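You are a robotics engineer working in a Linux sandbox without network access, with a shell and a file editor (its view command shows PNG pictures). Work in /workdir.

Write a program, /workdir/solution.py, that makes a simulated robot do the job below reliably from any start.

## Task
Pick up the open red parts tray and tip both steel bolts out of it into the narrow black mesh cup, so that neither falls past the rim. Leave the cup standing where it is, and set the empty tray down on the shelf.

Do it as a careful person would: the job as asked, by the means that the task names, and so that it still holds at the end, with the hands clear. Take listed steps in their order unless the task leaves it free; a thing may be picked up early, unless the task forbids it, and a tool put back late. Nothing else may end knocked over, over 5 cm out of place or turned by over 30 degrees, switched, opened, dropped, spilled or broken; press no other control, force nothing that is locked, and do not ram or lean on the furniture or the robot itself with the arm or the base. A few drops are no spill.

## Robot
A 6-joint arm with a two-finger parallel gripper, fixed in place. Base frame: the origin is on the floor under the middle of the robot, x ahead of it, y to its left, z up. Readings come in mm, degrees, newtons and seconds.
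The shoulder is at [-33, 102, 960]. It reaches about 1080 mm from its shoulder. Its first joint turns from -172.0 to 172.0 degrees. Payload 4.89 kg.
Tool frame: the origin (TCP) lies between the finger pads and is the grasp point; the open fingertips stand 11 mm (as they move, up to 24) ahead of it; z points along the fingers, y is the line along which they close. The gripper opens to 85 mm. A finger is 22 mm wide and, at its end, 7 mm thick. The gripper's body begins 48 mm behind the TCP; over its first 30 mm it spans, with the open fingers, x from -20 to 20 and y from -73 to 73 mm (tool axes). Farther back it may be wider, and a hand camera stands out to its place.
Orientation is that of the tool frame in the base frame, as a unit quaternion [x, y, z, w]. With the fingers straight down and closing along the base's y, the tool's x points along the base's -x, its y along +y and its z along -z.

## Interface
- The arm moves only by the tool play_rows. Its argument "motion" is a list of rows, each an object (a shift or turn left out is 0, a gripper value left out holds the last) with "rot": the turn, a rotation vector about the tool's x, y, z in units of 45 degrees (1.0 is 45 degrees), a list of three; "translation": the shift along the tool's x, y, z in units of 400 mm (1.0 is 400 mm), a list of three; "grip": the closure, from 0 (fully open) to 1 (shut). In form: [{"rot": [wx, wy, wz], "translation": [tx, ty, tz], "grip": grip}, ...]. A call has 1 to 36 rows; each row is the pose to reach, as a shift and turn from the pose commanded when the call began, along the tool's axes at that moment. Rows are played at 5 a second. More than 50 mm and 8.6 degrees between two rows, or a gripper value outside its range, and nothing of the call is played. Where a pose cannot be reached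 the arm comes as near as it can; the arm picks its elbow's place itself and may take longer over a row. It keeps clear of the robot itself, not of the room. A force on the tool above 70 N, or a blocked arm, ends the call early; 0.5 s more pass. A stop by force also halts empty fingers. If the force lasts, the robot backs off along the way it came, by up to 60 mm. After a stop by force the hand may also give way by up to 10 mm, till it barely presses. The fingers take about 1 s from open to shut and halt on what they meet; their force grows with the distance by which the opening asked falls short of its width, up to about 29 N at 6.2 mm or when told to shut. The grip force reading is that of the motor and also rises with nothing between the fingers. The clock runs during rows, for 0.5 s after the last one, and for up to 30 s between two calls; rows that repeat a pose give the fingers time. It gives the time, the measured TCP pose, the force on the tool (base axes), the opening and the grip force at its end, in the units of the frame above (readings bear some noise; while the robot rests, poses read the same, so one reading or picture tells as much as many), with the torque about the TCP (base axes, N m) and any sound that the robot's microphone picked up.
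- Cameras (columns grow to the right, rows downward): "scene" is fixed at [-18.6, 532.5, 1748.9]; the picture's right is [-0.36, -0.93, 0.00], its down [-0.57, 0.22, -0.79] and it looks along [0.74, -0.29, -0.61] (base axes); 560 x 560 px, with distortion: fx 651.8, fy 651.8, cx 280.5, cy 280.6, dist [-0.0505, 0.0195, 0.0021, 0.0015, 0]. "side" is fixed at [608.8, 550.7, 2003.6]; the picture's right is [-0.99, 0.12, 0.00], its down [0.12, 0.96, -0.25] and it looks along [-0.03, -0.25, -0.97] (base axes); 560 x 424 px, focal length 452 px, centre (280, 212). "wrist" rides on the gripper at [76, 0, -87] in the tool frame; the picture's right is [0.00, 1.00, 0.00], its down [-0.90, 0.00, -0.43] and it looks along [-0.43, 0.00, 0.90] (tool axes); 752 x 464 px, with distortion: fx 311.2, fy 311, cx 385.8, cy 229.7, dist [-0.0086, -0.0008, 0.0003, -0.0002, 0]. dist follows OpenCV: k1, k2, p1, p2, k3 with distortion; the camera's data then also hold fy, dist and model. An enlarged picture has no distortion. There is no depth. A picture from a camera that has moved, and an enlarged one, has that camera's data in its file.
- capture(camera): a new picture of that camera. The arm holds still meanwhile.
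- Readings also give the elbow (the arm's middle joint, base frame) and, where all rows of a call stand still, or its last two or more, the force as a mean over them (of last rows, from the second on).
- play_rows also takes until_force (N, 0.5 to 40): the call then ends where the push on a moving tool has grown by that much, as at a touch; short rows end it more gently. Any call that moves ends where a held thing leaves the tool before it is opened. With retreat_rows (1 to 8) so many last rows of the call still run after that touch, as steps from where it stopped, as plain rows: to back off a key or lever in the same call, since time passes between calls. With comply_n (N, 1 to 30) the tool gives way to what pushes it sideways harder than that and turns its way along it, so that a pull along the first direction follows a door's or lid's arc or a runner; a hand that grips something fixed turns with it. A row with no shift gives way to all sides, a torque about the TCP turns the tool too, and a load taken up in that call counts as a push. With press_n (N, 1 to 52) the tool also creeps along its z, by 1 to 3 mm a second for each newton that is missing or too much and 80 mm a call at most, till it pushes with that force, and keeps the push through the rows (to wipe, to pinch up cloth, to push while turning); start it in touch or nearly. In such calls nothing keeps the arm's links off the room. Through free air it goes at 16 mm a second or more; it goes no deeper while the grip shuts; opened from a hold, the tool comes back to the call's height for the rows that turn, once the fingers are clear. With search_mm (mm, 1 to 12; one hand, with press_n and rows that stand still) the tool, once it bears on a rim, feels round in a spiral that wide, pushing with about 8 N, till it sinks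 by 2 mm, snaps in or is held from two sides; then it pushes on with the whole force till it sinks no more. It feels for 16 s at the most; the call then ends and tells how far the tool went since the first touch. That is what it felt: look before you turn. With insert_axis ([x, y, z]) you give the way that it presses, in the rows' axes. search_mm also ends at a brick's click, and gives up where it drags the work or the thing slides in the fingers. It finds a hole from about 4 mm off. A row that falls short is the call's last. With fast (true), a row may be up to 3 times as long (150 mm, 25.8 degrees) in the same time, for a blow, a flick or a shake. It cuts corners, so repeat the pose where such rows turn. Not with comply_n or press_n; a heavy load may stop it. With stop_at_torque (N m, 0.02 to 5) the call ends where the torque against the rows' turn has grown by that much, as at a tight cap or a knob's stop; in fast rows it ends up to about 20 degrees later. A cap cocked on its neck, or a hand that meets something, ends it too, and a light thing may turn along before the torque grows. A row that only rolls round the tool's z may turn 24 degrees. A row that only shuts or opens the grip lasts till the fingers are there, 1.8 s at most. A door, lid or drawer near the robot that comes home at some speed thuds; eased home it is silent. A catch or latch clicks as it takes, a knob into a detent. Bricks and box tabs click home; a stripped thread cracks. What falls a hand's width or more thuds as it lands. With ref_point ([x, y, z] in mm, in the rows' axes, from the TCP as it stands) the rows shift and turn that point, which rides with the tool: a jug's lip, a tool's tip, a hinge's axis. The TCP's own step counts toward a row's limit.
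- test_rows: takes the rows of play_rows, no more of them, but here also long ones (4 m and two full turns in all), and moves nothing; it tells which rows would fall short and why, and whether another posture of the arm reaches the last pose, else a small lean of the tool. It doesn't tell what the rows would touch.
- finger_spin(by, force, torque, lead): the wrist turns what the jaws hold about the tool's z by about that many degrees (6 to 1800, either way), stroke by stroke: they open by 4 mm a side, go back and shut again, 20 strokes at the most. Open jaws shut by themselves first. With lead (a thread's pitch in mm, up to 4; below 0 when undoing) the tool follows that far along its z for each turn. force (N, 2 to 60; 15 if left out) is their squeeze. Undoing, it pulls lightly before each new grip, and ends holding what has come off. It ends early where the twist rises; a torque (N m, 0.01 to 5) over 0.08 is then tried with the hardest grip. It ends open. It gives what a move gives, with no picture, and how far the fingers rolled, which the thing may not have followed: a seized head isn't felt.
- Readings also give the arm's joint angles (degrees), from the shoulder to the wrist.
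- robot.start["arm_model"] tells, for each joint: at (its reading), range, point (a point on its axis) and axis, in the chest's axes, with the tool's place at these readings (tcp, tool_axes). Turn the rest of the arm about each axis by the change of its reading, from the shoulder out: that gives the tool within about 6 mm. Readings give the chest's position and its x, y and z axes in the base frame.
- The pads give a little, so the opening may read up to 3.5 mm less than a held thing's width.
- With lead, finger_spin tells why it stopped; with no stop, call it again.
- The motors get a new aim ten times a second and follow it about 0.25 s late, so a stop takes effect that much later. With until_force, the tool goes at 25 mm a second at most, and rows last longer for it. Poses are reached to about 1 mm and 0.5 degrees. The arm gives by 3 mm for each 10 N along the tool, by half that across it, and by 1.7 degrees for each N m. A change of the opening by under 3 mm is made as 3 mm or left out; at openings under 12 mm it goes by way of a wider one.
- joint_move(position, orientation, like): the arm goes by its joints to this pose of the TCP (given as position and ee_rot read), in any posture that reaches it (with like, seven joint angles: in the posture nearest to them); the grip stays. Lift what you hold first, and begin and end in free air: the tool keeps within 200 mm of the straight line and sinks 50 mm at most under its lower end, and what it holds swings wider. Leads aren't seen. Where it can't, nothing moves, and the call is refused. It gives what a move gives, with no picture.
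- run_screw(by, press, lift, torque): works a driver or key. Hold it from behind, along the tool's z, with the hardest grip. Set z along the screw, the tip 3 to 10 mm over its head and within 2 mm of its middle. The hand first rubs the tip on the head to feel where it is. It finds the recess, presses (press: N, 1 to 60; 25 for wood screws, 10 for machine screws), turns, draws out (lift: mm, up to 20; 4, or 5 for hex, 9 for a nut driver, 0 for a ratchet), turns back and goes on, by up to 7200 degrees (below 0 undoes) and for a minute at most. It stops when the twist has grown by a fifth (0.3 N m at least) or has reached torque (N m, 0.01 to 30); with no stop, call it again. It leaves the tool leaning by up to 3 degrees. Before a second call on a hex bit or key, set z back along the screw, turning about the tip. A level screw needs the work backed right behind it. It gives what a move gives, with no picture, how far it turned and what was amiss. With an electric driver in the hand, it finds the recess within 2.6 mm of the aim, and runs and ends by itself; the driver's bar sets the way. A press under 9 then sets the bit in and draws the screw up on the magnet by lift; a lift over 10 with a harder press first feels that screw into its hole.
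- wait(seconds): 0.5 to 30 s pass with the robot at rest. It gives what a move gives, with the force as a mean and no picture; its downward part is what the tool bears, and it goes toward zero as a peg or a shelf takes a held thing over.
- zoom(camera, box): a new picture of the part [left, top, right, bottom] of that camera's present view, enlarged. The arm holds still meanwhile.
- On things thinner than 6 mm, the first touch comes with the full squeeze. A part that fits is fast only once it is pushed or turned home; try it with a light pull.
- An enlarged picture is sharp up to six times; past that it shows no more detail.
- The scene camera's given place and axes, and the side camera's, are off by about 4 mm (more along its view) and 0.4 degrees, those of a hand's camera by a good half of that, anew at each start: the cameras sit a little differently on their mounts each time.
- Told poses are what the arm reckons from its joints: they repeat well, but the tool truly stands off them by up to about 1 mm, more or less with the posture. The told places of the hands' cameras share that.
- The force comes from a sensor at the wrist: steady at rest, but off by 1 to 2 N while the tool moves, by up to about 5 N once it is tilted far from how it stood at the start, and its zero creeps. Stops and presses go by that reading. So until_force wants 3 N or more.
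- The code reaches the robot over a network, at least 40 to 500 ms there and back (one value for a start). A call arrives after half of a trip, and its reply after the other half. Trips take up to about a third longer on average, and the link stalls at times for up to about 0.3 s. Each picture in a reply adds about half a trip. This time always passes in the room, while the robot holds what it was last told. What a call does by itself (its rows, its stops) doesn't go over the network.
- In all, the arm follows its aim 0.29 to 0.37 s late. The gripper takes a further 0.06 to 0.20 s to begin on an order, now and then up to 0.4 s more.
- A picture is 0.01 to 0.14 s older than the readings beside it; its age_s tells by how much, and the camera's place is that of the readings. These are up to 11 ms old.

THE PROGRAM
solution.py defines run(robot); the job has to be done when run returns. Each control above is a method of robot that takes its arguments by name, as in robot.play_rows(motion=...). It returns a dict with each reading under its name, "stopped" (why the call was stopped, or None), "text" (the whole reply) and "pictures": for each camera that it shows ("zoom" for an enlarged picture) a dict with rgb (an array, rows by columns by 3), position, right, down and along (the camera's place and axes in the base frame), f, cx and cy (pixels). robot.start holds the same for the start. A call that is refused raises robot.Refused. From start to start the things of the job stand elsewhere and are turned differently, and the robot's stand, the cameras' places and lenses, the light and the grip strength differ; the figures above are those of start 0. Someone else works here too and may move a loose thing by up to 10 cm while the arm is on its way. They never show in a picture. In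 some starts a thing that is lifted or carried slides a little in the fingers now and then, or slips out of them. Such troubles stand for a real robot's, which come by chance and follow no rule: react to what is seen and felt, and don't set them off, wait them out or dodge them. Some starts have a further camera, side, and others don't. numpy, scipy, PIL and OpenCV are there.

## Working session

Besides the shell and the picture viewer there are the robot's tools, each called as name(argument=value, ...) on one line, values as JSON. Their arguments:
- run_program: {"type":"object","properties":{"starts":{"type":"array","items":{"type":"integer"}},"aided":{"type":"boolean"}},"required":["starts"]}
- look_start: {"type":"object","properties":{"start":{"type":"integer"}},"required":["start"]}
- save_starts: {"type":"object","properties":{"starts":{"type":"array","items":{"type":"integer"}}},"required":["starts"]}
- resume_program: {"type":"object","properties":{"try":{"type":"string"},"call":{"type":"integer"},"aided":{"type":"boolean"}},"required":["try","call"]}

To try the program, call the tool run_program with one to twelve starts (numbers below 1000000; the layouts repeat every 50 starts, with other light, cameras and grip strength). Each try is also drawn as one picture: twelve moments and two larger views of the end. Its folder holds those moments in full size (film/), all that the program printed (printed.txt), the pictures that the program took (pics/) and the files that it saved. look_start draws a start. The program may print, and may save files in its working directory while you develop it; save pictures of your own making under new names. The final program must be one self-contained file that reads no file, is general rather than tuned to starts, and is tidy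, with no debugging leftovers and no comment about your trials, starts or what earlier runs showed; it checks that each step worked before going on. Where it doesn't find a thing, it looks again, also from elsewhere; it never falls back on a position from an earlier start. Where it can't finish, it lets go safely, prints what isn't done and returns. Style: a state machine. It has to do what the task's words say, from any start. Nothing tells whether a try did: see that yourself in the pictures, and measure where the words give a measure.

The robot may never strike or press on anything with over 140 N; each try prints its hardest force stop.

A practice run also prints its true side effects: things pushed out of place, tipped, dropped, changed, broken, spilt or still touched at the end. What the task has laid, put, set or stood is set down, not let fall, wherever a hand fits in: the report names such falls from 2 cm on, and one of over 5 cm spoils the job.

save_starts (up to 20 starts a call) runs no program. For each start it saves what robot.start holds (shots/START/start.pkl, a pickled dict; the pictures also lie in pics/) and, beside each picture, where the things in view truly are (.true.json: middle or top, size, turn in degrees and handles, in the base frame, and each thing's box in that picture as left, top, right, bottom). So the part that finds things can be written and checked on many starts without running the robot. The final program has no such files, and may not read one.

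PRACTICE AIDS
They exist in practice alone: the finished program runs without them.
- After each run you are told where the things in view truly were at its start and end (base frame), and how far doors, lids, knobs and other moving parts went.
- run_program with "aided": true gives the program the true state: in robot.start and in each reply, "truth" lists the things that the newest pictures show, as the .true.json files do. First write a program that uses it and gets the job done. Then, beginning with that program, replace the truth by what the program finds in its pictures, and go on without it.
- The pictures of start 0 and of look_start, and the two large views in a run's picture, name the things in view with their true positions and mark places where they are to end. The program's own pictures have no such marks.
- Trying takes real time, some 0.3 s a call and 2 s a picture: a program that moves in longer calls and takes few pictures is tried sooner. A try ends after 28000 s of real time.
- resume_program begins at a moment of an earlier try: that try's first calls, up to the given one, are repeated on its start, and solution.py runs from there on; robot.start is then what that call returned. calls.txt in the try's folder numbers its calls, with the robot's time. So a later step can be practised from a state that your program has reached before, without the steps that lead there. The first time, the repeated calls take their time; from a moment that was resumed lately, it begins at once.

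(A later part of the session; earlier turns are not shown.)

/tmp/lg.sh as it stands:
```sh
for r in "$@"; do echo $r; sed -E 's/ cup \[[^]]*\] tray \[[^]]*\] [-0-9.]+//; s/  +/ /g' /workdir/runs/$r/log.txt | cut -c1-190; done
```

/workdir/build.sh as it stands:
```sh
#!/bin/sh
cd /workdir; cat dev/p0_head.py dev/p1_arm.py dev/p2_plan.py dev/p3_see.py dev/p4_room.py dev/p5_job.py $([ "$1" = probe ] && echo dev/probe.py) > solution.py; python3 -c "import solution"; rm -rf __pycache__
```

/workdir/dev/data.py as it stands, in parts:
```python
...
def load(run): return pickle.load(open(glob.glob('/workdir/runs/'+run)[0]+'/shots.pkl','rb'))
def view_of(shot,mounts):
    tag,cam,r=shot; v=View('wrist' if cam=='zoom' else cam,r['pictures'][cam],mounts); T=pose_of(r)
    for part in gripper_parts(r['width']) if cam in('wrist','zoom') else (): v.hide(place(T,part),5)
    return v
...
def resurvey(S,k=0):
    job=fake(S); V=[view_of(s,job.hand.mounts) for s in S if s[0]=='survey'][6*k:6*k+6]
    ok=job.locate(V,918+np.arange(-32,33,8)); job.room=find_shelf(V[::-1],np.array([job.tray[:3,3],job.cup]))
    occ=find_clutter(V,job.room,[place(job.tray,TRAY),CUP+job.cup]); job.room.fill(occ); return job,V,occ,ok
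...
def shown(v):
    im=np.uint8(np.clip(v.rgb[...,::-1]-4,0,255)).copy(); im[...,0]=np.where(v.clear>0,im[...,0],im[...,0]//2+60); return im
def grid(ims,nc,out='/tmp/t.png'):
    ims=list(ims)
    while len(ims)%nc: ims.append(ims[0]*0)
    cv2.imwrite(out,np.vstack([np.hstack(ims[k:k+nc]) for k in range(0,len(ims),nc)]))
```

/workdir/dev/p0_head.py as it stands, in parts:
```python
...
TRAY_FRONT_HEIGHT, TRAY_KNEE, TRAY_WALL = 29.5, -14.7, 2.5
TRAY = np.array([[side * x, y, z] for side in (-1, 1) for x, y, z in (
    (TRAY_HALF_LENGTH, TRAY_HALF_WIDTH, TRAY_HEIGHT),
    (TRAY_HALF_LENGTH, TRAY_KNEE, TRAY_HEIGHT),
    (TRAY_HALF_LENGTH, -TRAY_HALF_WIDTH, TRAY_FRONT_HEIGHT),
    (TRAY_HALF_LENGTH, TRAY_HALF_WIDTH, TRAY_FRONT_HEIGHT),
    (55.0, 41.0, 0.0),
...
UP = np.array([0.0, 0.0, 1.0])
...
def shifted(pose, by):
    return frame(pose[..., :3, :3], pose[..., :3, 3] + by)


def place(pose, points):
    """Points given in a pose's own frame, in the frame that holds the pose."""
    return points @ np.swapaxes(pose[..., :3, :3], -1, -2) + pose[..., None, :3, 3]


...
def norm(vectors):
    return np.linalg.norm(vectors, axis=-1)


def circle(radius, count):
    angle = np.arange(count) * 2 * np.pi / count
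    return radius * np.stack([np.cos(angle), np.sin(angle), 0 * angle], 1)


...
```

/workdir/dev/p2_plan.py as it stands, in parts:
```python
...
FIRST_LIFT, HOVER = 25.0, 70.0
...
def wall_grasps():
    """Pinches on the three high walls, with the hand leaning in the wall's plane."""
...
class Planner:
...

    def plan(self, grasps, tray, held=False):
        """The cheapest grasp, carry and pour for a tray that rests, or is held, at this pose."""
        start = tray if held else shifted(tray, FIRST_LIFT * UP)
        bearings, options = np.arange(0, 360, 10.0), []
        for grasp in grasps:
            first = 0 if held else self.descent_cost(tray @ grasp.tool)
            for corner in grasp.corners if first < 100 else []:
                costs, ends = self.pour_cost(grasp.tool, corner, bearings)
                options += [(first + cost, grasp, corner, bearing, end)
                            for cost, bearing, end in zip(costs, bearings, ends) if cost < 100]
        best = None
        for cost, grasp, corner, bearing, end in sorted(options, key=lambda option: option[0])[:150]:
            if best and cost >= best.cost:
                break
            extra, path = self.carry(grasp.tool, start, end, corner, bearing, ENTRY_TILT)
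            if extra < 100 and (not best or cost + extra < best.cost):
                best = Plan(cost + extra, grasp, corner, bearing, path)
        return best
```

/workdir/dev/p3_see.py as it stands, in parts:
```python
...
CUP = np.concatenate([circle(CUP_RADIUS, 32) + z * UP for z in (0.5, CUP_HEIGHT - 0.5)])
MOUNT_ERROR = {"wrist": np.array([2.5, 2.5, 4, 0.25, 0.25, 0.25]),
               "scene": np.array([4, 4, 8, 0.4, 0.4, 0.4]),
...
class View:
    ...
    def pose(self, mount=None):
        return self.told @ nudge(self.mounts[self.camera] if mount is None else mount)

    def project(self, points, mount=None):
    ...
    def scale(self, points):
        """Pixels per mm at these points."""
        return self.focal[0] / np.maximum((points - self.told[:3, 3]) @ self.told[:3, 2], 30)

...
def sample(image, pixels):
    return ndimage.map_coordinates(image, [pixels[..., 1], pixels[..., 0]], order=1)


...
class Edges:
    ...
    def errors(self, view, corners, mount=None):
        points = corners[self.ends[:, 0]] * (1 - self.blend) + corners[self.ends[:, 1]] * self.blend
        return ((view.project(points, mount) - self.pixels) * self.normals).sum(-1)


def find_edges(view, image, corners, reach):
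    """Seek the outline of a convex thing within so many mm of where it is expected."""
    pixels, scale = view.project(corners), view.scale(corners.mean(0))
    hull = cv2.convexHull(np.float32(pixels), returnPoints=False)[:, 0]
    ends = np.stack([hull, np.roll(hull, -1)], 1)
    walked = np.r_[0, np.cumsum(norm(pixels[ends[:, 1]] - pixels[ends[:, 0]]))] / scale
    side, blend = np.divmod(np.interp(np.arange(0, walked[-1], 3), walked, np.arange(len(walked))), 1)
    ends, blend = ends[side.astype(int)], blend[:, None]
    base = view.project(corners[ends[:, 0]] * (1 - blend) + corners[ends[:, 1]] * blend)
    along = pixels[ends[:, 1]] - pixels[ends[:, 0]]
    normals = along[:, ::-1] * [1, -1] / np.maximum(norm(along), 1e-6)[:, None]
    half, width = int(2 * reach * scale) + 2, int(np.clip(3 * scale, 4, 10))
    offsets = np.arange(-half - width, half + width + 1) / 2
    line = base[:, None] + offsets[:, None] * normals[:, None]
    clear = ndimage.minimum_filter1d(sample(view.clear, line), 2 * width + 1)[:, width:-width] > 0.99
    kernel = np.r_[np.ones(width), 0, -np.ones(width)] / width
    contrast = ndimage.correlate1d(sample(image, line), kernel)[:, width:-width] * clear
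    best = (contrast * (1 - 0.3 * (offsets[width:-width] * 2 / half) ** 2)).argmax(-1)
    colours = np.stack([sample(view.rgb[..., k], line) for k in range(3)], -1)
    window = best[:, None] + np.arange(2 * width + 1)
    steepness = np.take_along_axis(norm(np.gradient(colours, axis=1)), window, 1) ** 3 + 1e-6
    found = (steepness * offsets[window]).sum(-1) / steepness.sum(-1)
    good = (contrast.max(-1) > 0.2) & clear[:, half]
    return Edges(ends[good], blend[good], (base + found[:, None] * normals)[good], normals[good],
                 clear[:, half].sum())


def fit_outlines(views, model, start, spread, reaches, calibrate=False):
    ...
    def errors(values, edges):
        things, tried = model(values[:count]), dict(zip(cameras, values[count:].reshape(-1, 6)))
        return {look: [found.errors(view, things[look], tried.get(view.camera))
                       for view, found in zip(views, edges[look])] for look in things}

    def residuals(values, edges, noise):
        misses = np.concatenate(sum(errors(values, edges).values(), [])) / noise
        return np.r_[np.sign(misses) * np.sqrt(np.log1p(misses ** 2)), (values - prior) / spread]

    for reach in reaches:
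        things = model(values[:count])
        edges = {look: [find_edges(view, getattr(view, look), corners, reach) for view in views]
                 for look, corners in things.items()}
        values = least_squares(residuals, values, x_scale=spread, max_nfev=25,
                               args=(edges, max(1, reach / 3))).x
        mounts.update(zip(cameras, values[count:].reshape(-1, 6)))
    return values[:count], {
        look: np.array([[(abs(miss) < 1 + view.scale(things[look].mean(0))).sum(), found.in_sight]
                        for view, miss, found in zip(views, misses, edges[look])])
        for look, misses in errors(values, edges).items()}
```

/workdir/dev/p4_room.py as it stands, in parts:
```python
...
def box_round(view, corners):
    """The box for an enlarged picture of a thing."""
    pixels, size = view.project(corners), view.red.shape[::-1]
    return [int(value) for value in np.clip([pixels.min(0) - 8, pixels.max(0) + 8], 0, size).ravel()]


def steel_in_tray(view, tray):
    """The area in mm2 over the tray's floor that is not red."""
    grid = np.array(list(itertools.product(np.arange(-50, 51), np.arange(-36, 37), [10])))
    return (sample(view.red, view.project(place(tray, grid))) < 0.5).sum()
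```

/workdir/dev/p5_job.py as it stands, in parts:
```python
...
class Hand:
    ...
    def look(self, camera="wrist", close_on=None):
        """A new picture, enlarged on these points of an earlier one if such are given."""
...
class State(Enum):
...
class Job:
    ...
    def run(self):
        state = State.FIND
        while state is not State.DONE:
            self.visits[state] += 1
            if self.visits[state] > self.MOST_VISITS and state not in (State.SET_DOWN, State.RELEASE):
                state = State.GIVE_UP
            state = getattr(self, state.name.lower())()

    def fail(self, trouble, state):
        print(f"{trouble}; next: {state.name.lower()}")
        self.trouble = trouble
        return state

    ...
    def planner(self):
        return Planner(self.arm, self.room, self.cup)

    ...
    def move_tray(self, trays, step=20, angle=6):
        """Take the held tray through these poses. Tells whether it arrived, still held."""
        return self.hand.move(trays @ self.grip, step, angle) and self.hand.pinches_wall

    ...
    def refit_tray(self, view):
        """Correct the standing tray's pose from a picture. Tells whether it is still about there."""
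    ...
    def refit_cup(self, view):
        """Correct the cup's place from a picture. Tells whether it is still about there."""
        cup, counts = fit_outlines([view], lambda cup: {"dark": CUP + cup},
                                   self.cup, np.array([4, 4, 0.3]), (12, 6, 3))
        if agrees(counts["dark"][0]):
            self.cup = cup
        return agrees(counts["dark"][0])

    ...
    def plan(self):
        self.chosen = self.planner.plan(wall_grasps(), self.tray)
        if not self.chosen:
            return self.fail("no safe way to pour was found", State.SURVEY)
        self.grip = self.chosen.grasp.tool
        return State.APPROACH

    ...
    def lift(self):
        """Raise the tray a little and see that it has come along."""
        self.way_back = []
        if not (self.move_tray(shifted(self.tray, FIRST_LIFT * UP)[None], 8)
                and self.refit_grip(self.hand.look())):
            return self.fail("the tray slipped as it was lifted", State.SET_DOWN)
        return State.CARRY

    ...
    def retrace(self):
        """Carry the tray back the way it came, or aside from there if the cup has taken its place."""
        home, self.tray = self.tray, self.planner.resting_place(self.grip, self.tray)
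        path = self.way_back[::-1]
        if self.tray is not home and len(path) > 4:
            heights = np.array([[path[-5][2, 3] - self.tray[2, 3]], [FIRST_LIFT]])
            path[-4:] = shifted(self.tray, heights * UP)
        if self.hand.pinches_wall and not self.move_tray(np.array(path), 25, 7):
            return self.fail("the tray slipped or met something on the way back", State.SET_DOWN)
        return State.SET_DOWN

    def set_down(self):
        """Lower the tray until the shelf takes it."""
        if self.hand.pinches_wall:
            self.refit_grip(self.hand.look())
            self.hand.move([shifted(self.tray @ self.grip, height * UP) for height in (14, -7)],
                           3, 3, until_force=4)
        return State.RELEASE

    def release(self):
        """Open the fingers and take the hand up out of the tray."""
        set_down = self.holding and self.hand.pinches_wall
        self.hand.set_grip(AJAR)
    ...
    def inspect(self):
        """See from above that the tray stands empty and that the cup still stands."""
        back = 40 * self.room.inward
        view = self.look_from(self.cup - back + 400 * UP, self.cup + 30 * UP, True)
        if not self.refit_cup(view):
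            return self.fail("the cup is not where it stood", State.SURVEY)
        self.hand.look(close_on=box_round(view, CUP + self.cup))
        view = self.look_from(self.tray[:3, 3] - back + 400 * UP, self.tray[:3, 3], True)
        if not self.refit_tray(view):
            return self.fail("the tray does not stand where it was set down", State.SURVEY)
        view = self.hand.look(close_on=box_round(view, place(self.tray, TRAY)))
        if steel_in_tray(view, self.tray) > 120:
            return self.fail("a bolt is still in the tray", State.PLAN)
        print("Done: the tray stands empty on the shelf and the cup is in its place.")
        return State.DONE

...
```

```bash
cd /workdir; ls runs | tail -12; sh /tmp/lg.sh 012_start14 012_start11 012_start13 012_start16 012_start19 012_start57; cat dev/env.py
```

```text
009_start7
009_start8
009_start9
010_start5
011_start5
011_start7
012_start11
012_start13
012_start14
012_start16
012_start19
012_start57
012_start14
find t=0.0 w=85.1 ff=0.0 cup [828. 240. 920.]
overview t=6.2 w=22.1 ff=0.1 | ERR tray [ 3. -4. -0.4] cup [ 2.4 -3.2 -0.6]
survey t=29.9 w=22.1 ff=0.0 room 44.8 690 952 mount [ 1.4 -0.1 -1. 0.1 -0. 0.2] | ERR tray [ 1.8 -1.5 -0.6] cup [ 0.3 -2.3 -0.8]
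plan t=29.9 w=22.1 ff=0.0 plan 0.7 -1 -1 b260 at[56.2 2. ] z[-0. -0.8 -0.6] cam-0.8 | ERR tray [ 1.8 -1.5 -0.6] cup [ 0.3 -2.3 -0.8]
 refit_tray True [[68, 68]]
 follow_cup False ('wrist', 0.63)
 refit_tray False [[61, 106]]
approach t=47.8 w=22.1 ff=0.1 | ERR tray [ 2.3 -1.7 -1. ] cup [ 0.3 -2.3 -0.8]
release t=50.9 w=22.1 ff=0.1 | ERR tray [ 2.3 -1.7 -1. ] cup [ 0.3 -2.3 -0.8]
survey t=74.0 w=22.1 ff=0.1 room 44.8 690 952 mount [ 1.4 0.5 -0.9 0.2 -0. 0.2] | ERR tray [ 1.6 -1.3 -0.8] cup [ 0.3 -2.2 -1. ]
plan t=74.0 w=22.1 ff=0.1 plan 0.7 -1 -1 b260 at[56.2 2. ] z[-0. -0.8 -0.6] cam-0.8 | ERR tray [ 1.6 -1.3 -0.8] cup [ 0.3 -2.2 -1. ]
 refit_tray True [[67, 67]]
 follow_cup False ('wrist', 0.61)
 refit_tray True [[77, 117]]
 refit_tray True [[92, 100]]
approach t=93.8 w=22.1 ff=0.1 | ERR tray [ 1.8 -1.4 -0.6] cup [ 0.2 -2.1 -0.8]
grasp t=97.2 w=3.1 ff=31.8 | ERR tray [1.1 0.2 0.2] cup [ 0.2 -2.1 -0.8]
 refit_grip True [[91, 93]]
lift t=99.1 w=3.1 ff=32.3 drift [-0.6 0. -2.9 0. -2. 0.1] | ERR tray [ 2.3 0.5 -1.5] cup [ 0.2 -2.1 -0.8]
carry t=111.1 w=3.1 ff=32.1 | ERR tray [ 1.4 1. -1.8] cup [ 0.2 -2.1 -0.8]
 refit_grip True [[87, 90]]
 refit_cup False [[10, 10]]
 follow_cup False ('scene', 0.73)
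aim t=111.1 w=3.1 ff=32.1 drift [ 0.9 -1.4 -1.7 0.5 -1.2 0.1] | ERR tray [ 2.7 -0.9 -0.8] cup [ 0.2 -2.1 -0.8]
pour t=121.6 w=3.1 ff=32.3 | ERR tray [ 3.2 -0.8 -1. ] cup [-1.8 1.9 -0.8]
retrace t=128.4 w=3.1 ff=32.6 | ERR tray [2.6 2. 0.3] cup [-1.8 1.9 -0.8]
 refit_grip True [[91, 94]]
stopped in set_down 131.7 stopped in row 12: the force on the tool changed by as much as was ask
set_down t=131.7 w=3.1 ff=31.7 drift [-0.3 -0.2 -5. 0.1 -4. 0.1] | ERR tray [ 4.1 0.9 -3.4] cup [-1.8 1.9 -0.8]
release t=135.7 w=22.1 ff=0.0 | ERR tray [ 2.8 -0.4 -0.6] cup [-1.8 1.9 -0.8]
 refit_cup True [[99, 99]]
 refit_tray True [[138, 139]]
inspect t=145.8 w=22.1 ff=0.1 | ERR tray [ 1.4 -1.3 -1. ] cup [ 0. -1.8 -0.2]
012_start11
find t=0.0 w=85.1 ff=0.0 cup [912. 276. 920.]
overview t=4.8 w=22.1 ff=0.0 | ERR tray [ 3.3 -2.1 -1.6] cup [ 6.1 -1.5 -1.8]
survey t=27.7 w=22.1 ff=0.1 room 45.0 637 899 mount [ 2.2 1.4 -3.9 0.4 -0. 0.2] | ERR tray [-1. -1.2 0.5] cup [ 0.8 -1.8 0.3]
plan t=27.7 w=22.1 ff=0.1 plan 0.9 -1 -1 b140 at[ 0. 41.1] z[-0.8 0. -0.6] cam0.8 | ERR tray [-1. -1.2 0.5] cup [ 0.8 -1.8 0.3]
 refit_tray True [[62, 62]]
 follow_cup False ('side', 0.92)
 refit_tray True [[78, 78]]
 refit_tray True [[86, 86]]
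approach t=43.7 w=22.1 ff=0.0 | ERR tray [-0.3 -1.2 -0.5] cup [ 0.6 -1.2 -0.7]
grasp t=46.4 w=3.2 ff=25.3 | ERR tray [-1.2 -4.1 0.5] cup [ 0.6 -1.2 -0.7]
 refit_grip True [[66, 72]]
lift t=48.3 w=3.2 ff=25.6 drift [ 0.8 -0.4 -2.1 0.5 -3. -0. ] | ERR tray [ 0.1 -1.6 -0.3] cup [ 0.6 -1.2 -0.7]
carry t=58.4 w=3.2 ff=25.6 | ERR tray [-2.2 0. 1.2] cup [ 0.6 -1.2 -0.7]
 refit_grip True [[71, 71]]
 refit_cup True [[80, 102]]
aim t=58.4 w=3.2 ff=25.6 drift [ 3.3 -0.5 -3. 0.3 -5.7 -0.4] | ERR tray [-0.6 -1.1 0.4] cup [ 0.1 -2. -0. ]
heard thud in pour 63.7
pour t=67.8 w=3.2 ff=25.3 | ERR tray [ 0.2 -1. 0.7] cup [ 2.1 -4. -0. ]
retrace t=73.9 w=2.9 ff=25.1 | ERR tray [-0.1 -2.4 1.7] cup [ 2.1 -4. -0. ]
 refit_grip True [[65, 68]]
stopped in set_down 77.0 stopped in row 12: the force on the tool changed by as much as was ask
set_down t=77.0 w=2.9 ff=26.2 drift [ 4.4 -0.7 -4.2 0.1 -8. 0.1] | ERR tray [ 0. -1.3 -0.2] cup [ 2.1 -4. -0. ]
release t=81.2 w=22.1 ff=0.0 | ERR tray [-0.3 -1.2 -0.5] cup [ 2.1 -4. -0. ]
 refit_cup True [[101, 101]]
 refit_tray True [[140, 141]]
inspect t=86.6 w=22.1 ff=0.1 | ERR tray [-0. -0.3 -1.1] cup [ 0.5 -0.9 0.5]
012_start13
find t=0.0 w=85.1 ff=0.0 cup [748. 292. 920.]
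overview t=5.4 w=22.0 ff=0.1 | ERR tray [-1.7 -4.7 1.9] cup [-0.9 -4.2 1.7]
survey t=28.7 w=22.0 ff=0.0 room 45.0 687 949 mount [ 1.8 -0.8 3.6 -0.1 0.1 0.3] | ERR tray [-0.3 0.2 -0.8] cup [-0.2 -0.5 -1. ]
plan t=28.7 w=22.0 ff=0.0 plan 0.4 1 -1 b280 at[-56.2 9. ] z[-0. -0.3 -1. ] cam-0.3 | ERR tray [-0.3 0.2 -0.8] cup [-0.2 -0.5 -1. ]
 refit_tray True [[141, 141]]
 follow_cup False ('wrist', 1.02)
 refit_tray True [[130, 136]]
 refit_tray True [[95, 113]]
approach t=48.9 w=22.0 ff=0.1 | ERR tray [-0.2 0.3 -0.5] cup [-0.6 -1. -0.7]
grasp t=51.3 w=3.2 ff=21.0 | ERR tray [-0.2 -0.3 -0.8] cup [-0.6 -1. -0.7]
 refit_grip True [[81, 99]]
lift t=53.3 w=3.2 ff=20.3 drift [-1.1 0.5 1.9 -0.9 -0.1 -0.4] | ERR tray [-0.6 -0.7 0.3] cup [-0.6 -1. -0.7]
carry t=65.2 w=3.2 ff=21.0 | ERR tray [ 0.7 -0.1 1.7] cup [-0.6 -1. -0.7]
 refit_grip True [[80, 99]]
 refit_cup True [[29, 29]]
aim t=65.2 w=3.2 ff=21.0 drift [ 0.5 0.6 0.8 -0.6 -0.7 -0.6] | ERR tray [-0.4 -0.2 0.3] cup [ 0.7 -1.7 -0.7]
heard thud in pour 70.7
pour t=75.7 w=3.2 ff=20.2 | ERR tray [-0.6 -0. 0.1] cup [ 0.7 1.3 -0.7]
retrace t=85.2 w=3.2 ff=20.4 | ERR tray [ 0.3 -0.8 -0.4] cup [ 0.7 1.3 -0.7]
 refit_grip True [[80, 99]]
stopped in set_down 88.4 stopped in row 12: the force on the tool changed by as much as was ask
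set_down t=88.4 w=3.2 ff=20.7 drift [-0.8 0.8 2.5 -1.3 -0.8 -0.7] | ERR tray [-0.9 -1. 0.1] cup [ 0.7 1.3 -0.7]
release t=92.5 w=22.0 ff=0.1 | ERR tray [-1.2 -0.7 -0.5] cup [ 0.7 1.3 -0.7]
 refit_cup True [[100, 100]]
 refit_tray True [[142, 142]]
inspect t=102.1 w=22.0 ff=0.0 | ERR tray [-0.4 -0.3 -0.8] cup [ 0.1 -0.4 -0.1]
012_start16
find t=0.0 w=85.1 ff=0.2 cup [896. 332. 920.]
overview t=8.4 w=22.4 ff=0.0 | ERR tray [-3.7 -2. 2.4] cup [-1.7 -1.6 2.2]
survey t=35.6 w=22.4 ff=0.0 room 45.7 737 997 mount [-1.4 -1.2 3.2 -0.2 0.6 -0.2] | ERR tray [-1.5 2.8 -0.6] cup [ 1.1 3.2 -0.8]
plan t=35.6 w=22.4 ff=0.0 plan 1.7 1 -1 b190 at[ 0. 41.1] z[ 0.8 0. -0.6] cam-0.8 | ERR tray [-1.5 2.8 -0.6] cup [ 1.1 3.2 -0.8]
 refit_tray True [[78, 78]]
 follow_cup False ('scene', 0.88)
 refit_tray True [[90, 95]]
 refit_tray True [[107, 115]]
approach t=59.0 w=22.4 ff=0.1 | ERR tray [-0.7 2.6 -0.5] cup [ 0.8 2.7 -0.7]
grasp t=62.7 w=3.2 ff=30.3 | ERR tray [ 0.2 1.7 -0.6] cup [ 0.8 2.7 -0.7]
 refit_grip True [[94, 96]]
lift t=65.0 w=3.2 ff=30.4 drift [ 0.2 -2.5 -0.1 0.4 -0.1 0.5] | ERR tray [-0.9 3.3 -0.5] cup [ 0.8 2.7 -0.7]
carry t=82.3 w=3.2 ff=30.3 | ERR tray [ 1.8 -1.4 0.4] cup [ 0.8 2.7 -0.7]
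 refit_grip True [[94, 96]]
 refit_cup False [[0, 0]]
 follow_cup False ('scene', 0.68)
aim t=82.3 w=3.2 ff=30.3 drift [-0.5 -1.1 1.2 0.4 -0. 0.4] | ERR tray [1.2 0.5 0.4] cup [ 0.8 2.7 -0.7]
heard thud in pour 89.1
pour t=94.0 w=3.2 ff=30.2 | ERR tray [ 1.2 -0.1 1.5] cup [ 2.8 4.7 -0.7]
retrace t=104.6 w=3.2 ff=30.6 | ERR tray [-0.5 1.5 0.2] cup [ 2.8 4.7 -0.7]
 refit_grip True [[95, 96]]
stopped in set_down 108.7 stopped in row 12: the force on the tool changed by as much as was ask
set_down t=108.7 w=3.2 ff=30.3 drift [-0.1 -2.7 -0.1 0.5 -0.1 0.6] | ERR tray [-0.7 3.7 -0.7] cup [ 2.8 4.7 -0.7]
release t=113.4 w=22.1 ff=0.0 | ERR tray [-0.7 3.6 -0.5] cup [ 2.8 4.7 -0.7]
 refit_cup True [[100, 100]]
 refit_tray True [[136, 142]]
inspect t=124.7 w=22.1 ff=0.0 | ERR tray [ 0.7 4. -0.5] cup [ 0.8 2.1 -0. ]
012_start19
find t=0.0 w=85.2 ff=0.1 cup [904. 244. 920.]
overview t=6.1 w=22.3 ff=0.0 | ERR tray [-0.1 -0.1 -4.6] cup [ 2.4 -1.7 -4.8]
survey t=33.0 w=22.3 ff=0.0 room 45.1 689 951 mount [-0.8 3.8 -2.7 0. 0.3 0.1] | ERR tray [0.3 0.7 0.6] cup [1. 0.2 0.4]
plan t=33.0 w=22.3 ff=0.0 plan 0.2 -1 1 b120 at[56.2 7. ] z[ 0. 0.8 -0.6] cam0.8 | ERR tray [0.3 0.7 0.6] cup [1. 0.2 0.4]
 refit_tray True [[61, 61]]
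 follow_cup False ('scene', 0.93)
 refit_tray True [[84, 84]]
 refit_tray True [[100, 100]]
approach t=49.6 w=22.1 ff=0.1 | ERR tray [ 0.8 0.7 -0.3] cup [ 1.6 1.3 -0.5]
grasp t=52.6 w=3.1 ff=22.8 | ERR tray [-0.9 0.6 0.1] cup [ 1.6 1.3 -0.5]
 refit_grip True [[83, 85]]
lift t=54.7 w=3.1 ff=22.4 drift [-1. -0.1 -1.2 0.4 -0.6 0.2] | ERR tray [ 0.7 1.5 -0.7] cup [ 1.6 1.3 -0.5]
carry t=67.4 w=3.1 ff=22.6 | ERR tray [ 0.3 0.4 -0.5] cup [ 1.6 1.3 -0.5]
 refit_grip True [[78, 80]]
 refit_cup False [[35, 62]]
 follow_cup False ('scene', 0.72)
aim t=67.4 w=3.1 ff=22.6 drift [-1.4 -1.2 0.4 1.1 -0.5 0.1] | ERR tray [0.4 1.3 0.8] cup [ 1.6 1.3 -0.5]
heard thud, thud in pour 76.5
pour t=83.5 w=3.1 ff=22.5 | ERR tray [1.3 1.6 0.4] cup [ 1.6 1.3 -0.5]
retrace t=93.2 w=3.1 ff=22.5 | ERR tray [ 1.5 -0.4 0.9] cup [ 1.6 1.3 -0.5]
 refit_grip True [[72, 86]]
stopped in set_down 96.6 stopped in row 11: the force on the tool changed by as much as was ask
set_down t=96.6 w=3.1 ff=21.9 drift [-1.2 -0.2 -0.9 0.6 -0.6 0.2] | ERR tray [ 1.1 1.1 -0.3] cup [ 1.6 1.3 -0.5]
release t=101.1 w=22.1 ff=0.0 | ERR tray [ 0.8 0.7 -0.3] cup [ 1.6 1.3 -0.5]
 refit_cup True [[99, 99]]
 refit_tray True [[141, 142]]
inspect t=108.6 w=22.1 ff=0.1 | ERR tray [ 1.3 2.6 -0.9] cup [1.9 0.8 0. ]
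012_start57
find t=0.0 w=85.3 ff=0.1 cup [832. 320. 920.]
overview t=5.9 w=22.3 ff=0.0 | ERR tray [-0.1 -1.3 0.6] cup [ 0.6 -0.6 0.4]
survey t=31.3 w=22.3 ff=0.1 room 44.9 687 949 mount [ 1.8 0.4 -0.5 0.1 -0.2 0.1] | ERR tray [-0. -1.2 -0.2] cup [ 0.1 -1.5 -0.4]
plan t=31.3 w=22.3 ff=0.1 plan 0.3 -1 -1 b130 at[ 0. 41.1] z[-0.8 0. -0.6] cam0.8 | ERR tray [-0. -1.2 -0.2] cup [ 0.1 -1.5 -0.4]
 refit_tray True [[69, 69]]
 follow_cup False ('wrist', 1.01)
 refit_tray True [[81, 81]]
 refit_tray True [[90, 90]]
approach t=49.1 w=22.3 ff=0.0 | ERR tray [ 0.2 -1. -0.5] cup [ 0.1 -1.2 -0.7]
grasp t=52.4 w=3.2 ff=33.1 | ERR tray [-2.3 -2.5 -0.1] cup [ 0.1 -1.2 -0.7]
 refit_grip True [[71, 71]]
lift t=54.7 w=3.2 ff=33.0 drift [-0.8 -0.5 -1.7 0.4 0.2 -0.2] | ERR tray [-0.5 -1.7 -0.5] cup [ 0.1 -1.2 -0.7]
carry t=65.7 w=3.2 ff=33.6 | ERR tray [ 0.6 -1. 0.5] cup [ 0.1 -1.2 -0.7]
 refit_grip True [[76, 76]]
 refit_cup True [[87, 101]]
aim t=65.7 w=3.2 ff=33.6 drift [ 0.2 0.4 -2.6 0.4 0.1 -0.3] | ERR tray [-0.1 -2.1 -0.6] cup [ 0.4 -1.4 0.1]
pour t=76.2 w=3.2 ff=33.4 | ERR tray [ 0.9 -2.6 -0.5] cup [ 2.4 -3.4 0.1]
retrace t=82.5 w=3.2 ff=33.3 | ERR tray [-1.3 -1.2 -1.6] cup [ 2.4 -3.4 0.1]
 refit_grip True [[71, 71]]
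stopped in set_down 86.4 stopped in row 13: the force on the tool changed by as much as was ask
set_down t=86.4 w=3.2 ff=33.4 drift [-0.9 -0.7 -1.8 0.5 0.1 -0.2] | ERR tray [ 0.1 -1. -0.3] cup [ 2.4 -3.4 0.1]
release t=90.9 w=22.0 ff=0.0 | ERR tray [ 0.2 -2. -0.5] cup [ 2.4 -3.4 0.1]
 refit_cup True [[99, 99]]
 refit_tray True [[140, 141]]
inspect t=97.0 w=22.0 ff=0.0 | ERR tray [-0. -0.8 -0.9] cup [ 0.2 -1.7 0.7]
exec(''.join(open(f'/workdir/dev/{n}.py').read() for n in ('p0_head','p1_arm','p2_plan','p3_see','p4_room','p5_job','data')))
```

```bash
cd /workdir; cat dev/data.py; python3 - <<'E'
exec(open('/workdir/dev/env.py').read())
S=load('012_start14')
for i,s in enumerate(S): print(i,s[0],s[1])
E
```

```text
import pickle,glob,time,sys,types
np.set_printoptions(suppress=True,linewidth=200,precision=1)
def pose_of(r): return frame(Rotation.from_quat(r['ee_rot']).as_matrix(), r['position'])
def load(run): return pickle.load(open(glob.glob('/workdir/runs/'+run)[0]+'/shots.pkl','rb'))
def view_of(shot,mounts):
    tag,cam,r=shot; v=View('wrist' if cam=='zoom' else cam,r['pictures'][cam],mounts); T=pose_of(r)
    for part in gripper_parts(r['width']) if cam in('wrist','zoom') else (): v.hide(place(T,part),5)
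    return v
def fake(S):
    job=Job(types.SimpleNamespace(start=S[0][2])); return job
def resurvey(S,k=0):
    job=fake(S); V=[view_of(s,job.hand.mounts) for s in S if s[0]=='survey'][6*k:6*k+6]
    ok=job.locate(V,918+np.arange(-32,33,8)); job.room=find_shelf(V[::-1],np.array([job.tray[:3,3],job.cup]))
    occ=find_clutter(V,job.room,[place(job.tray,TRAY),CUP+job.cup]); job.room.fill(occ); return job,V,occ,ok
def heightmap(job,occ,text):
    room=job.room; H=np.where(occ.any(-1),occ.shape[2]-occ[...,::-1].argmax(-1),0)*6
    im=cv2.applyColorMap(np.uint8(np.clip(H.T[::-1]/260*255,0,255)),cv2.COLORMAP_TURBO); im=cv2.resize(im,None,fx=3,fy=3,interpolation=0)
    for c in (place(job.tray,TRAY),CUP+job.cup):
        u=((c@room.axes.T-room.corner)/6*3)[:,:2]; u[:,1]=im.shape[0]-u[:,1]; cv2.polylines(im,[cv2.convexHull(u.astype(np.int32))],True,(255,255,255))
    cv2.putText(im,text,(560,180),0,.5,(255,255,255)); return cv2.resize(im,(699,192))
def shown(v):
    im=np.uint8(np.clip(v.rgb[...,::-1]-4,0,255)).copy(); im[...,0]=np.where(v.clear>0,im[...,0],im[...,0]//2+60); return im
def grid(ims,nc,out='/tmp/t.png'):
    ims=list(ims)
    while len(ims)%nc: ims.append(ims[0]*0)
    cv2.imwrite(out,np.vstack([np.hstack(ims[k:k+nc]) for k in range(0,len(ims),nc)]))
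0 start all
1 find scene
2 overview wrist
3 survey wrist
4 survey wrist
5 survey wrist
6 survey wrist
7 survey wrist
8 survey wrist
9 approach wrist
10 approach wrist
11 survey wrist
12 survey wrist
13 survey wrist
14 survey wrist
15 survey wrist
16 survey wrist
17 approach wrist
18 approach wrist
19 approach wrist
20 lift wrist
21 aim wrist
22 aim scene
23 set_down wrist
24 inspect wrist
25 inspect zoom
26 inspect wrist
27 inspect zoom
```

```bash
cd /workdir; cat > /tmp/ov.py <<'E'
exec(open('/workdir/dev/env.py').read())
def overlay(v,corners,look,reach=3):
    im=shown(v); e=find_edges(v,getattr(v,look),corners,reach)
    hull=cv2.convexHull(v.project(corners).round().astype(np.int32)); cv2.polylines(im,[hull],True,(255,255,0),1)
    err=e.errors(v,corners)
    for p,m in zip(e.pixels,err): cv2.circle(im,tuple(p.round().astype(int).tolist()),2,(0,255,0) if abs(m)<1+v.scale(corners.mean(0)) else (255,0,255),-1)
    cv2.putText(im,f"{(abs(err)<1+v.scale(corners.mean(0))).sum()} {len(err)} {e.in_sight}",(10,20),0,.6,(0,255,255),2)
    return im
E
python3 - <<'E'
exec(open('/tmp/ov.py').read())
S=load('012_start14')
job,V,occ,ok=resurvey(S)
ims=[]
for k in (9,10,18,19):
    v=view_of(S[k],job.hand.mounts); print(job.refit_tray(v))
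    ims.append(overlay(v,place(job.tray,TRAY),'red'))
grid(ims,2)
E
```

```text
True
False
True
True
```

View /tmp/t.png

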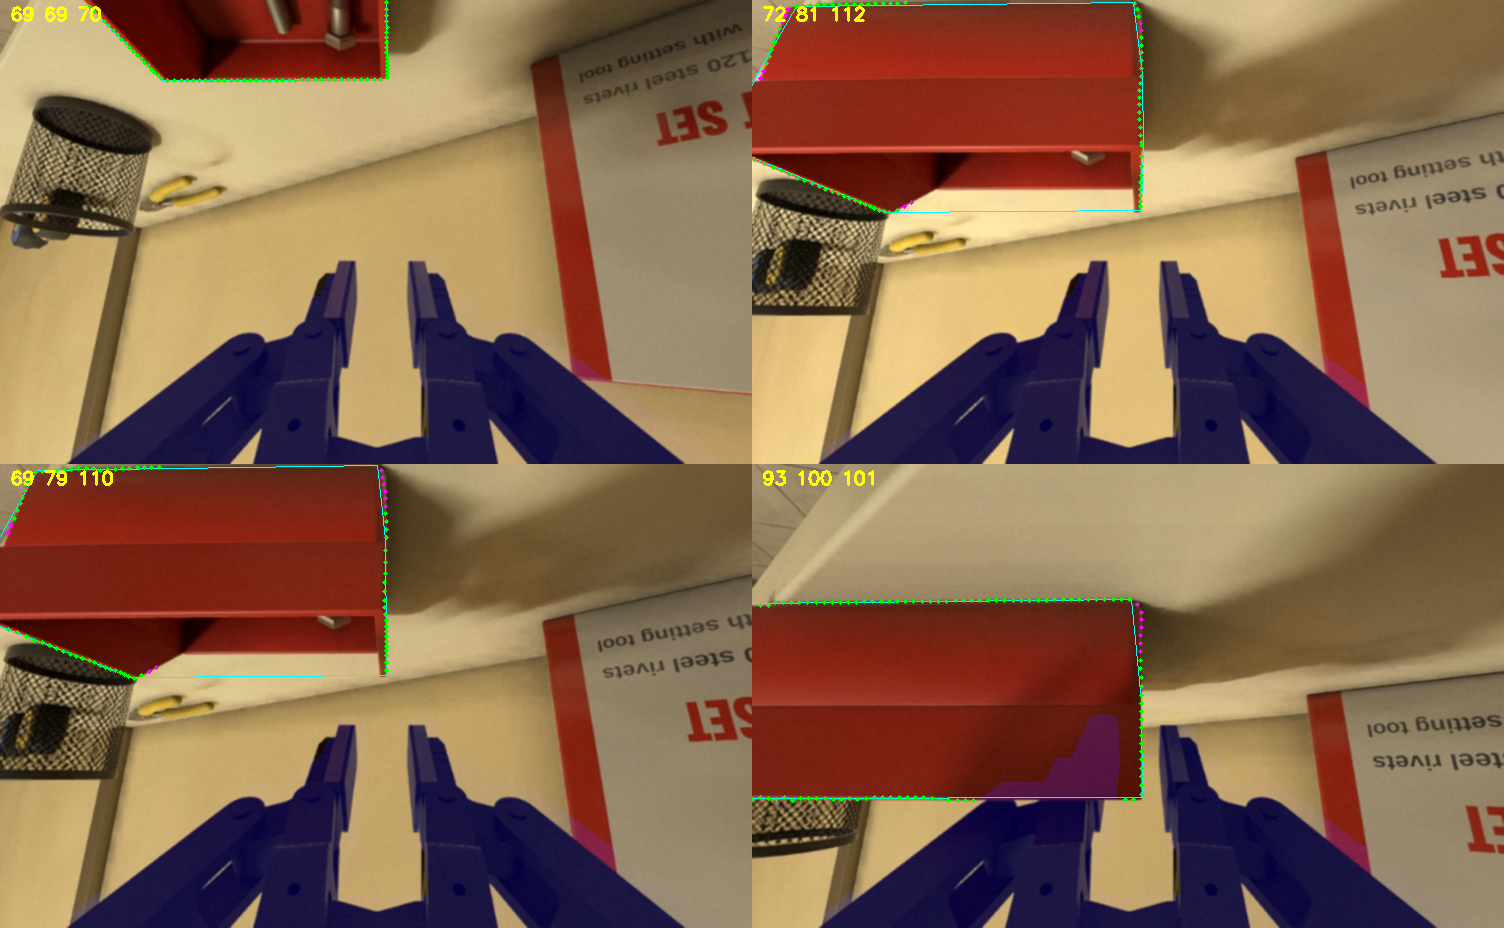

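```bash
cd /workdir; python3 - <<'E'
exec(open('/tmp/ov.py').read())
ims=[];ims2=[]
for r in ['011_start5','011_start7','012_start11','012_start13','012_start14','012_start16','012_start19','012_start57']:
    S=load(r); Z=[s for s in S if s[1]=='zoom']
    print(r,[z[2]['pictures']['zoom']['rgb'].shape for z in Z])
    ims.append(cv2.resize(Z[0][2]['pictures']['zoom']['rgb'][...,::-1],(300,300))); ims2.append(cv2.resize(Z[-1][2]['pictures']['zoom']['rgb'][...,::-1],(300,300)))
grid(ims[:4]+ims[4:]+ims2[:4],4)
E
```

```text
011_start5 [(459, 752, 3), (459, 752, 3)]
011_start7 [(459, 752, 3), (459, 752, 3)]
012_start11 [(459, 752, 3), (459, 752, 3)]
012_start13 [(459, 752, 3), (459, 752, 3)]
012_start14 [(459, 752, 3), (459, 752, 3)]
012_start16 [(459, 752, 3), (459, 752, 3)]
012_start19 [(459, 752, 3), (459, 752, 3)]
012_start57 [(459, 752, 3), (459, 752, 3)]
```

View /tmp/t.png

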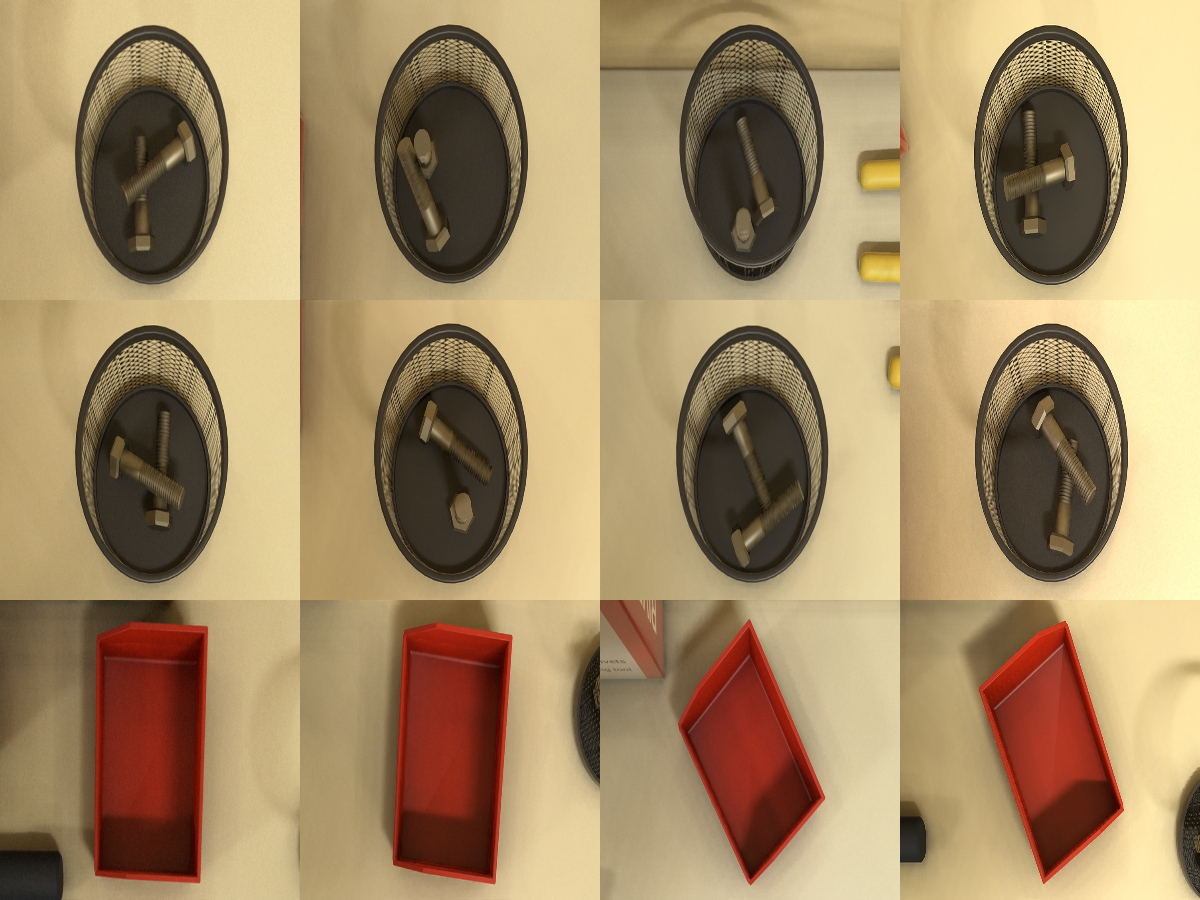

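```bash
cd /workdir; python3 - <<'E'
import re
def sub(f,a,b):
    s=open(f).read(); assert s.count(a)==1,(f,a,s.count(a)); open(f,'w').write(s.replace(a,b))
sub('dev/p3_see.py','''MOUNT_ERROR = {''','''OPEN_SPAN = {"red": np.flatnonzero(TRAY[:, 1] == TRAY_KNEE), "dark": []}
MOUNT_ERROR = {''')
sub('dev/p3_see.py','''def find_edges(view, image, corners, reach):
    """Seek the outline of a convex thing within so many mm of where it is expected."""
''','''def find_edges(view, look, corners, reach):
    """Seek the outline of the "red" or the "dark" thing within so many mm of where it is expected."""
''')
sub('dev/p3_see.py','''> 0.99
    kernel =''','''> 0.99
    clear[np.isin(ends, OPEN_SPAN[look]).all(-1)] = False
    kernel =''')
sub('dev/p3_see.py','sample(image, line), kernel)','sample(getattr(view, look), line), kernel)')
sub('dev/p3_see.py','find_edges(view, getattr(view, look), corners, reach)','find_edges(view, look, corners, reach)')
s=open('dev/p4_room.py').read()
s+='''

def steel_in_cup(view, cup):
    """The area in mm2 over the cup's floor that is clearly lighter than the floor."""
    grid = np.array(list(itertools.product(np.arange(-33, 34), np.arange(-33, 34), [6])))
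    light = sample(view.rgb[..., 0], view.project(cup + grid[norm(grid[:, :2]) < 33]))
    return (light > 1.35 * np.percentile(light, 35)).sum()
'''
open('dev/p4_room.py','w').write(s)
sub('dev/p2_plan.py','''    def plan(self, grasps, tray, held=False):
        """The cheapest grasp, carry and pour for a tray that rests, or is held, at this pose."""
        start = tray if held else shifted(tray, FIRST_LIFT * UP)
''','''    def plan(self, tray):
        """The cheapest grasp, carry and pour for a tray that rests at this pose, or None."""
        start = shifted(tray, FIRST_LIFT * UP)
''')
sub('dev/p2_plan.py','for grasp in grasps:\n            first = 0 if held else self','for grasp in wall_grasps():\n            first = self')
sub('dev/p5_job.py','self.planner.plan(wall_grasps(), self.tray)','self.planner.plan(self.tray)')
sub('/tmp/ov.py','find_edges(v,getattr(v,look),','find_edges(v,look,')
E
python3 - <<'E'
exec(open('/tmp/ov.py').read())
for r in ['011_start5','011_start7','012_start11','012_start13','012_start14','012_start16','012_start19','012_start57']:
    S=load(r); job,V,occ,ok=resurvey(S)
    before=[steel_in_tray(v,job.tray) for v in V[3:]]; b2=[steel_in_cup(v,job.cup) for v in V[3:]]
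    I=[s for s in S if s[0]=='inspect']; v=[view_of(s,job.hand.mounts) for s in I[-4:]]
    print(r,job.refit_cup(v[0]),steel_in_cup(v[1],job.cup),job.refit_tray(v[2]),steel_in_tray(v[3],job.tray),before,b2)
E
cat dev/planrand.py dev/truthroom.py
```

```text
011_start5 True 565 True 0 [np.int64(865), np.int64(671), np.int64(806)] [np.int64(0), np.int64(0), np.int64(0)]
011_start7 True 601 True 0 [np.int64(836), np.int64(587), np.int64(793)] [np.int64(0), np.int64(0), np.int64(70)]
012_start11 True 589 True 0 [np.int64(915), np.int64(730), np.int64(884)] [np.int64(0), np.int64(140), np.int64(225)]
012_start13 True 521 True 0 [np.int64(675), np.int64(658), np.int64(747)] [np.int64(0), np.int64(0), np.int64(0)]
012_start14 True 596 True 0 [np.int64(813), np.int64(747), np.int64(736)] [np.int64(0), np.int64(0), np.int64(21)]
012_start16 True 522 True 0 [np.int64(641), np.int64(698), np.int64(697)] [np.int64(1), np.int64(0), np.int64(45)]
012_start19 True 693 True 0 [np.int64(1055), np.int64(638), np.int64(846)] [np.int64(0), np.int64(54), np.int64(70)]
012_start57 True 715 True 0 [np.int64(681), np.int64(617), np.int64(771)] [np.int64(0), np.int64(0), np.int64(77)]
import sys
src=open('/workdir/dev/plantest.py').read().split("if __name__")[0]; exec(src)
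def layouts(seed,N):
    rng=np.random.default_rng(seed); rooms={}
    while N:
        key=(rng.choice([-50,0,50]),rng.choice([0,50,100]))
        riv=np.array([602,607,0])+key[0]*a+key[1]*n
        if key not in rooms: rooms[key]=truth_room(riv)
        room=rooms[key]; o=(riv@a)*a+room.front*n+918*UP
        ta,ts,yaw=rng.uniform(70,290),rng.uniform(50,210),rng.uniform(-180,180); ca,cs=rng.uniform(200,560),min(rng.uniform(45,235),220)
        tray=frame(turn(2,yaw),o+ta*a+ts*n); cup=o+ca*a+cs*n; pts=place(tray,TRAY_POINTS)
        if norm(cup[:2])>1015 or norm(tray[:2,3])>980 or norm(cup-tray[:3,3])<130 or ca<ta+80 or to_cup(pts,cup).min()<15: continue
        if room.to_wall(pts).min()<2 or room.to_wall(pts).max()>260 or room.to_clutter(pts).min()<4 or room.to_clutter(cup[None]+10*UP)[0]<45: continue
        N-=1; yield (key,round(ta),round(ts),round(wrap(yaw+45)),round(ca),round(cs)),room,tray,cup
if __name__=='__main__':
  cs=[];kinds={}
  for d,room,tray,cup in layouts(int(sys.argv[1]),int(sys.argv[2])):
    t0=time.time(); p=Planner(arm,room,cup).plan(wall_grasps(),tray); cs.append(p.cost if p else 100)
    if p: k=('B' if abs(p.grasp.tool[0,3])<50 else 'E',p.corner.side); kinds[k]=kinds.get(k,0)+1
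    if not p or p.cost>5: print([int(x) for x in d[0]],d[1:],desc(p),round(time.time()-t0,1))
  print(np.percentile(cs,[25,50,75,90]).round(1),np.mean(np.array(cs)>=100),kinds)

def truth_room(rivet):
    n=np.array([1,1,0])/2**.5; a=np.cross(n,UP); rivet=np.array(rivet,float)
    wall=rivet@n+45; room=Room(918.,n,wall-260,wall,rivet+250*a)
    C=(room.cells()-rivet*[1,1,0]-918*UP)@room.axes.T
    occ=np.zeros(room.shape,bool)
    for c,s in (((0,0),(250,50,200)),((-82,-68),(110,75,46)),((-39,-165),(154,96,34)),((-202,-150),(120,120,64)),((440,-33),(173,40,16)),((753,-105),(80,40,66)),((-420,-90),(230,200,130))):
        occ|=(abs(C[...,0]-c[0])<s[0]/2)&(abs(C[...,1]-c[1])<s[1]/2)&(C[...,2]<s[2])
    room.fill(occ); return room
```

```bash
cd /workdir; python3 - <<'E'
def sub(f,a,b):
    s=open(f).read(); assert s.count(a)==1,(f,a,s.count(a)); open(f,'w').write(s.replace(a,b))
J='dev/p5_job.py'
sub(J,'''            state = getattr(self, state.name.lower())()
''','''            try:
                state = getattr(self, state.name.lower())()
            except self.hand.robot.Refused as refusal:
                state = self.fail(f"a call was refused ({refusal})",
                                  State.DONE if state is State.GIVE_UP else State.GIVE_UP)
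''')
sub(J,'''        if self.hand.pinches_wall and not self.move_tray(np.array(path), 25, 7):''','''        self.way_back = []
        if path and self.hand.pinches_wall and not self.move_tray(np.array(path), 25, 7):''')
sub(J,'''                           3, 3, until_force=4)
        return State.RELEASE
''','''                           3, 3, until_force=4)
        aloft = self.hand.pinches_wall and place(self.held_tray, TRAY)[:, 2].min() > self.room.level + 6
        if aloft and self.visits[State.SET_DOWN] < self.MOST_VISITS:
            return self.fail("the tray was stopped above the shelf", State.SET_DOWN)
        return State.RELEASE
''')
sub(J,'''        self.hand.look(close_on=box_round(view, CUP + self.cup))
''','''        filled = steel_in_cup(self.hand.look(close_on=box_round(view, CUP + self.cup)), self.cup) > 250
''')
sub(J,'''        print("Done: the tray stands empty on the shelf and the cup is in its place.")
''','''        if not filled:
            return self.fail("the tray is empty but the bolts are not seen in the cup", State.GIVE_UP)
        print("Done: the bolts lie in the standing cup and the tray stands empty on the shelf.")
''')
sub('dev/planrand.py','plan(wall_grasps(),tray)','plan(tray)')
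E
cat dev/plantest.py; ./build.sh probe; (timeout 500 python3 dev/planrand.py 1 100 > /tmp/pr1.txt 2>&1 &) ; timeout 500 python3 dev/planrand.py 2 100 > /tmp/pr2.txt 2>&1; sleep 5; cat /tmp/pr1.txt /tmp/pr2.txt | cut -c1-200
```

```text
import sys, pickle, time, json
exec(''.join(open(f'/workdir/dev/{n}.py').read() for n in ('p0_head','p1_arm','p2_plan','truthroom')))
st=pickle.load(open('/workdir/shots/0/start.pkl','rb')); arm=Arm(st)
T=frame(Rotation.from_quat(st['ee_rot']).as_matrix(),st['position']); q=arm.solve(T)[0]
0 and print(q, st['joint angles'], np.round(difference(T,arm.pose(q)),3), arm.upper,arm.fore,arm.offset,arm.wrist,arm.hand)
rng=np.random.default_rng(0); qq=rng.uniform([-90,-20,10,-60,20,-170],[90,60,120,260,160,170],(50,6)); 0 and print(abs(arm.solve(arm.pose(qq))[0]-qq).max(1).round(2))
n=np.array([1,1,0])/2**.5; a=np.cross(n,UP)
def desc(p):
    if p is None: return 'NONE'
    g=p.grasp.tool; return f'cost {p.cost:.2f} grip {g[:2,3].round()} lean {np.degrees(np.arccos(-g[2,2])):.0f} cam {'up' if g[2,0]>0.01 else 'dn' if g[2,0]<-0.01 else '--'} corner {p.corner.end,p.corner.side} bearing {wrap(p.bearing-225):.0f} '
if __name__=='__main__':
  riv={0:(50,50),1:(0,0),2:(0,0),4:(50,50),5:(-50,0),6:(50,50),8:(50,100),12:(0,100),16:(0,100),18:(0,0),19:(50,50),11:(0,0)}
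  for i,(da,ds) in riv.items():
    th={t['name']:t for t in json.load(open(f'/workdir/shots/{i}/pics/000_scene.true.json'))['things']}
    room=truth_room(np.array([602,607,0])+da*a+ds*n)
    t=th['red parts tray']; tray=frame(turn(2,t['yaw']),[*t['centre'][:2],918]); cup=np.array([*th['pen pot']['centre'][:2],918.])
    t0=time.time(); p=Planner(arm,room,cup).plan(wall_grasps(),tray)
    print(i,desc(p),f'cup-wall {room.to_wall(cup):.0f}',round(time.time()-t0,1))
[-50, 100] (214, 197, -7, 350, 115) NONE 0.0
[-50, 0] (163, 98, -38, 285, 220) NONE 0.8
[0.3 0.6 1.2 1.5] 0.02 {('B', -1): 29, ('E', -1): 36, ('E', 1): 33}
[50, 0] (190, 69, -25, 310, 218) NONE 0.7
[50, 0] (161, 137, 61, 309, 220) cost 7.15 grip [ 0. 41.] lean 50 cam dn corner (1, -1) bearing -5  0.7
[0.3 0.7 1.2 2. ] 0.01 {('E', -1): 50, ('E', 1): 22, ('B', -1): 27}
```

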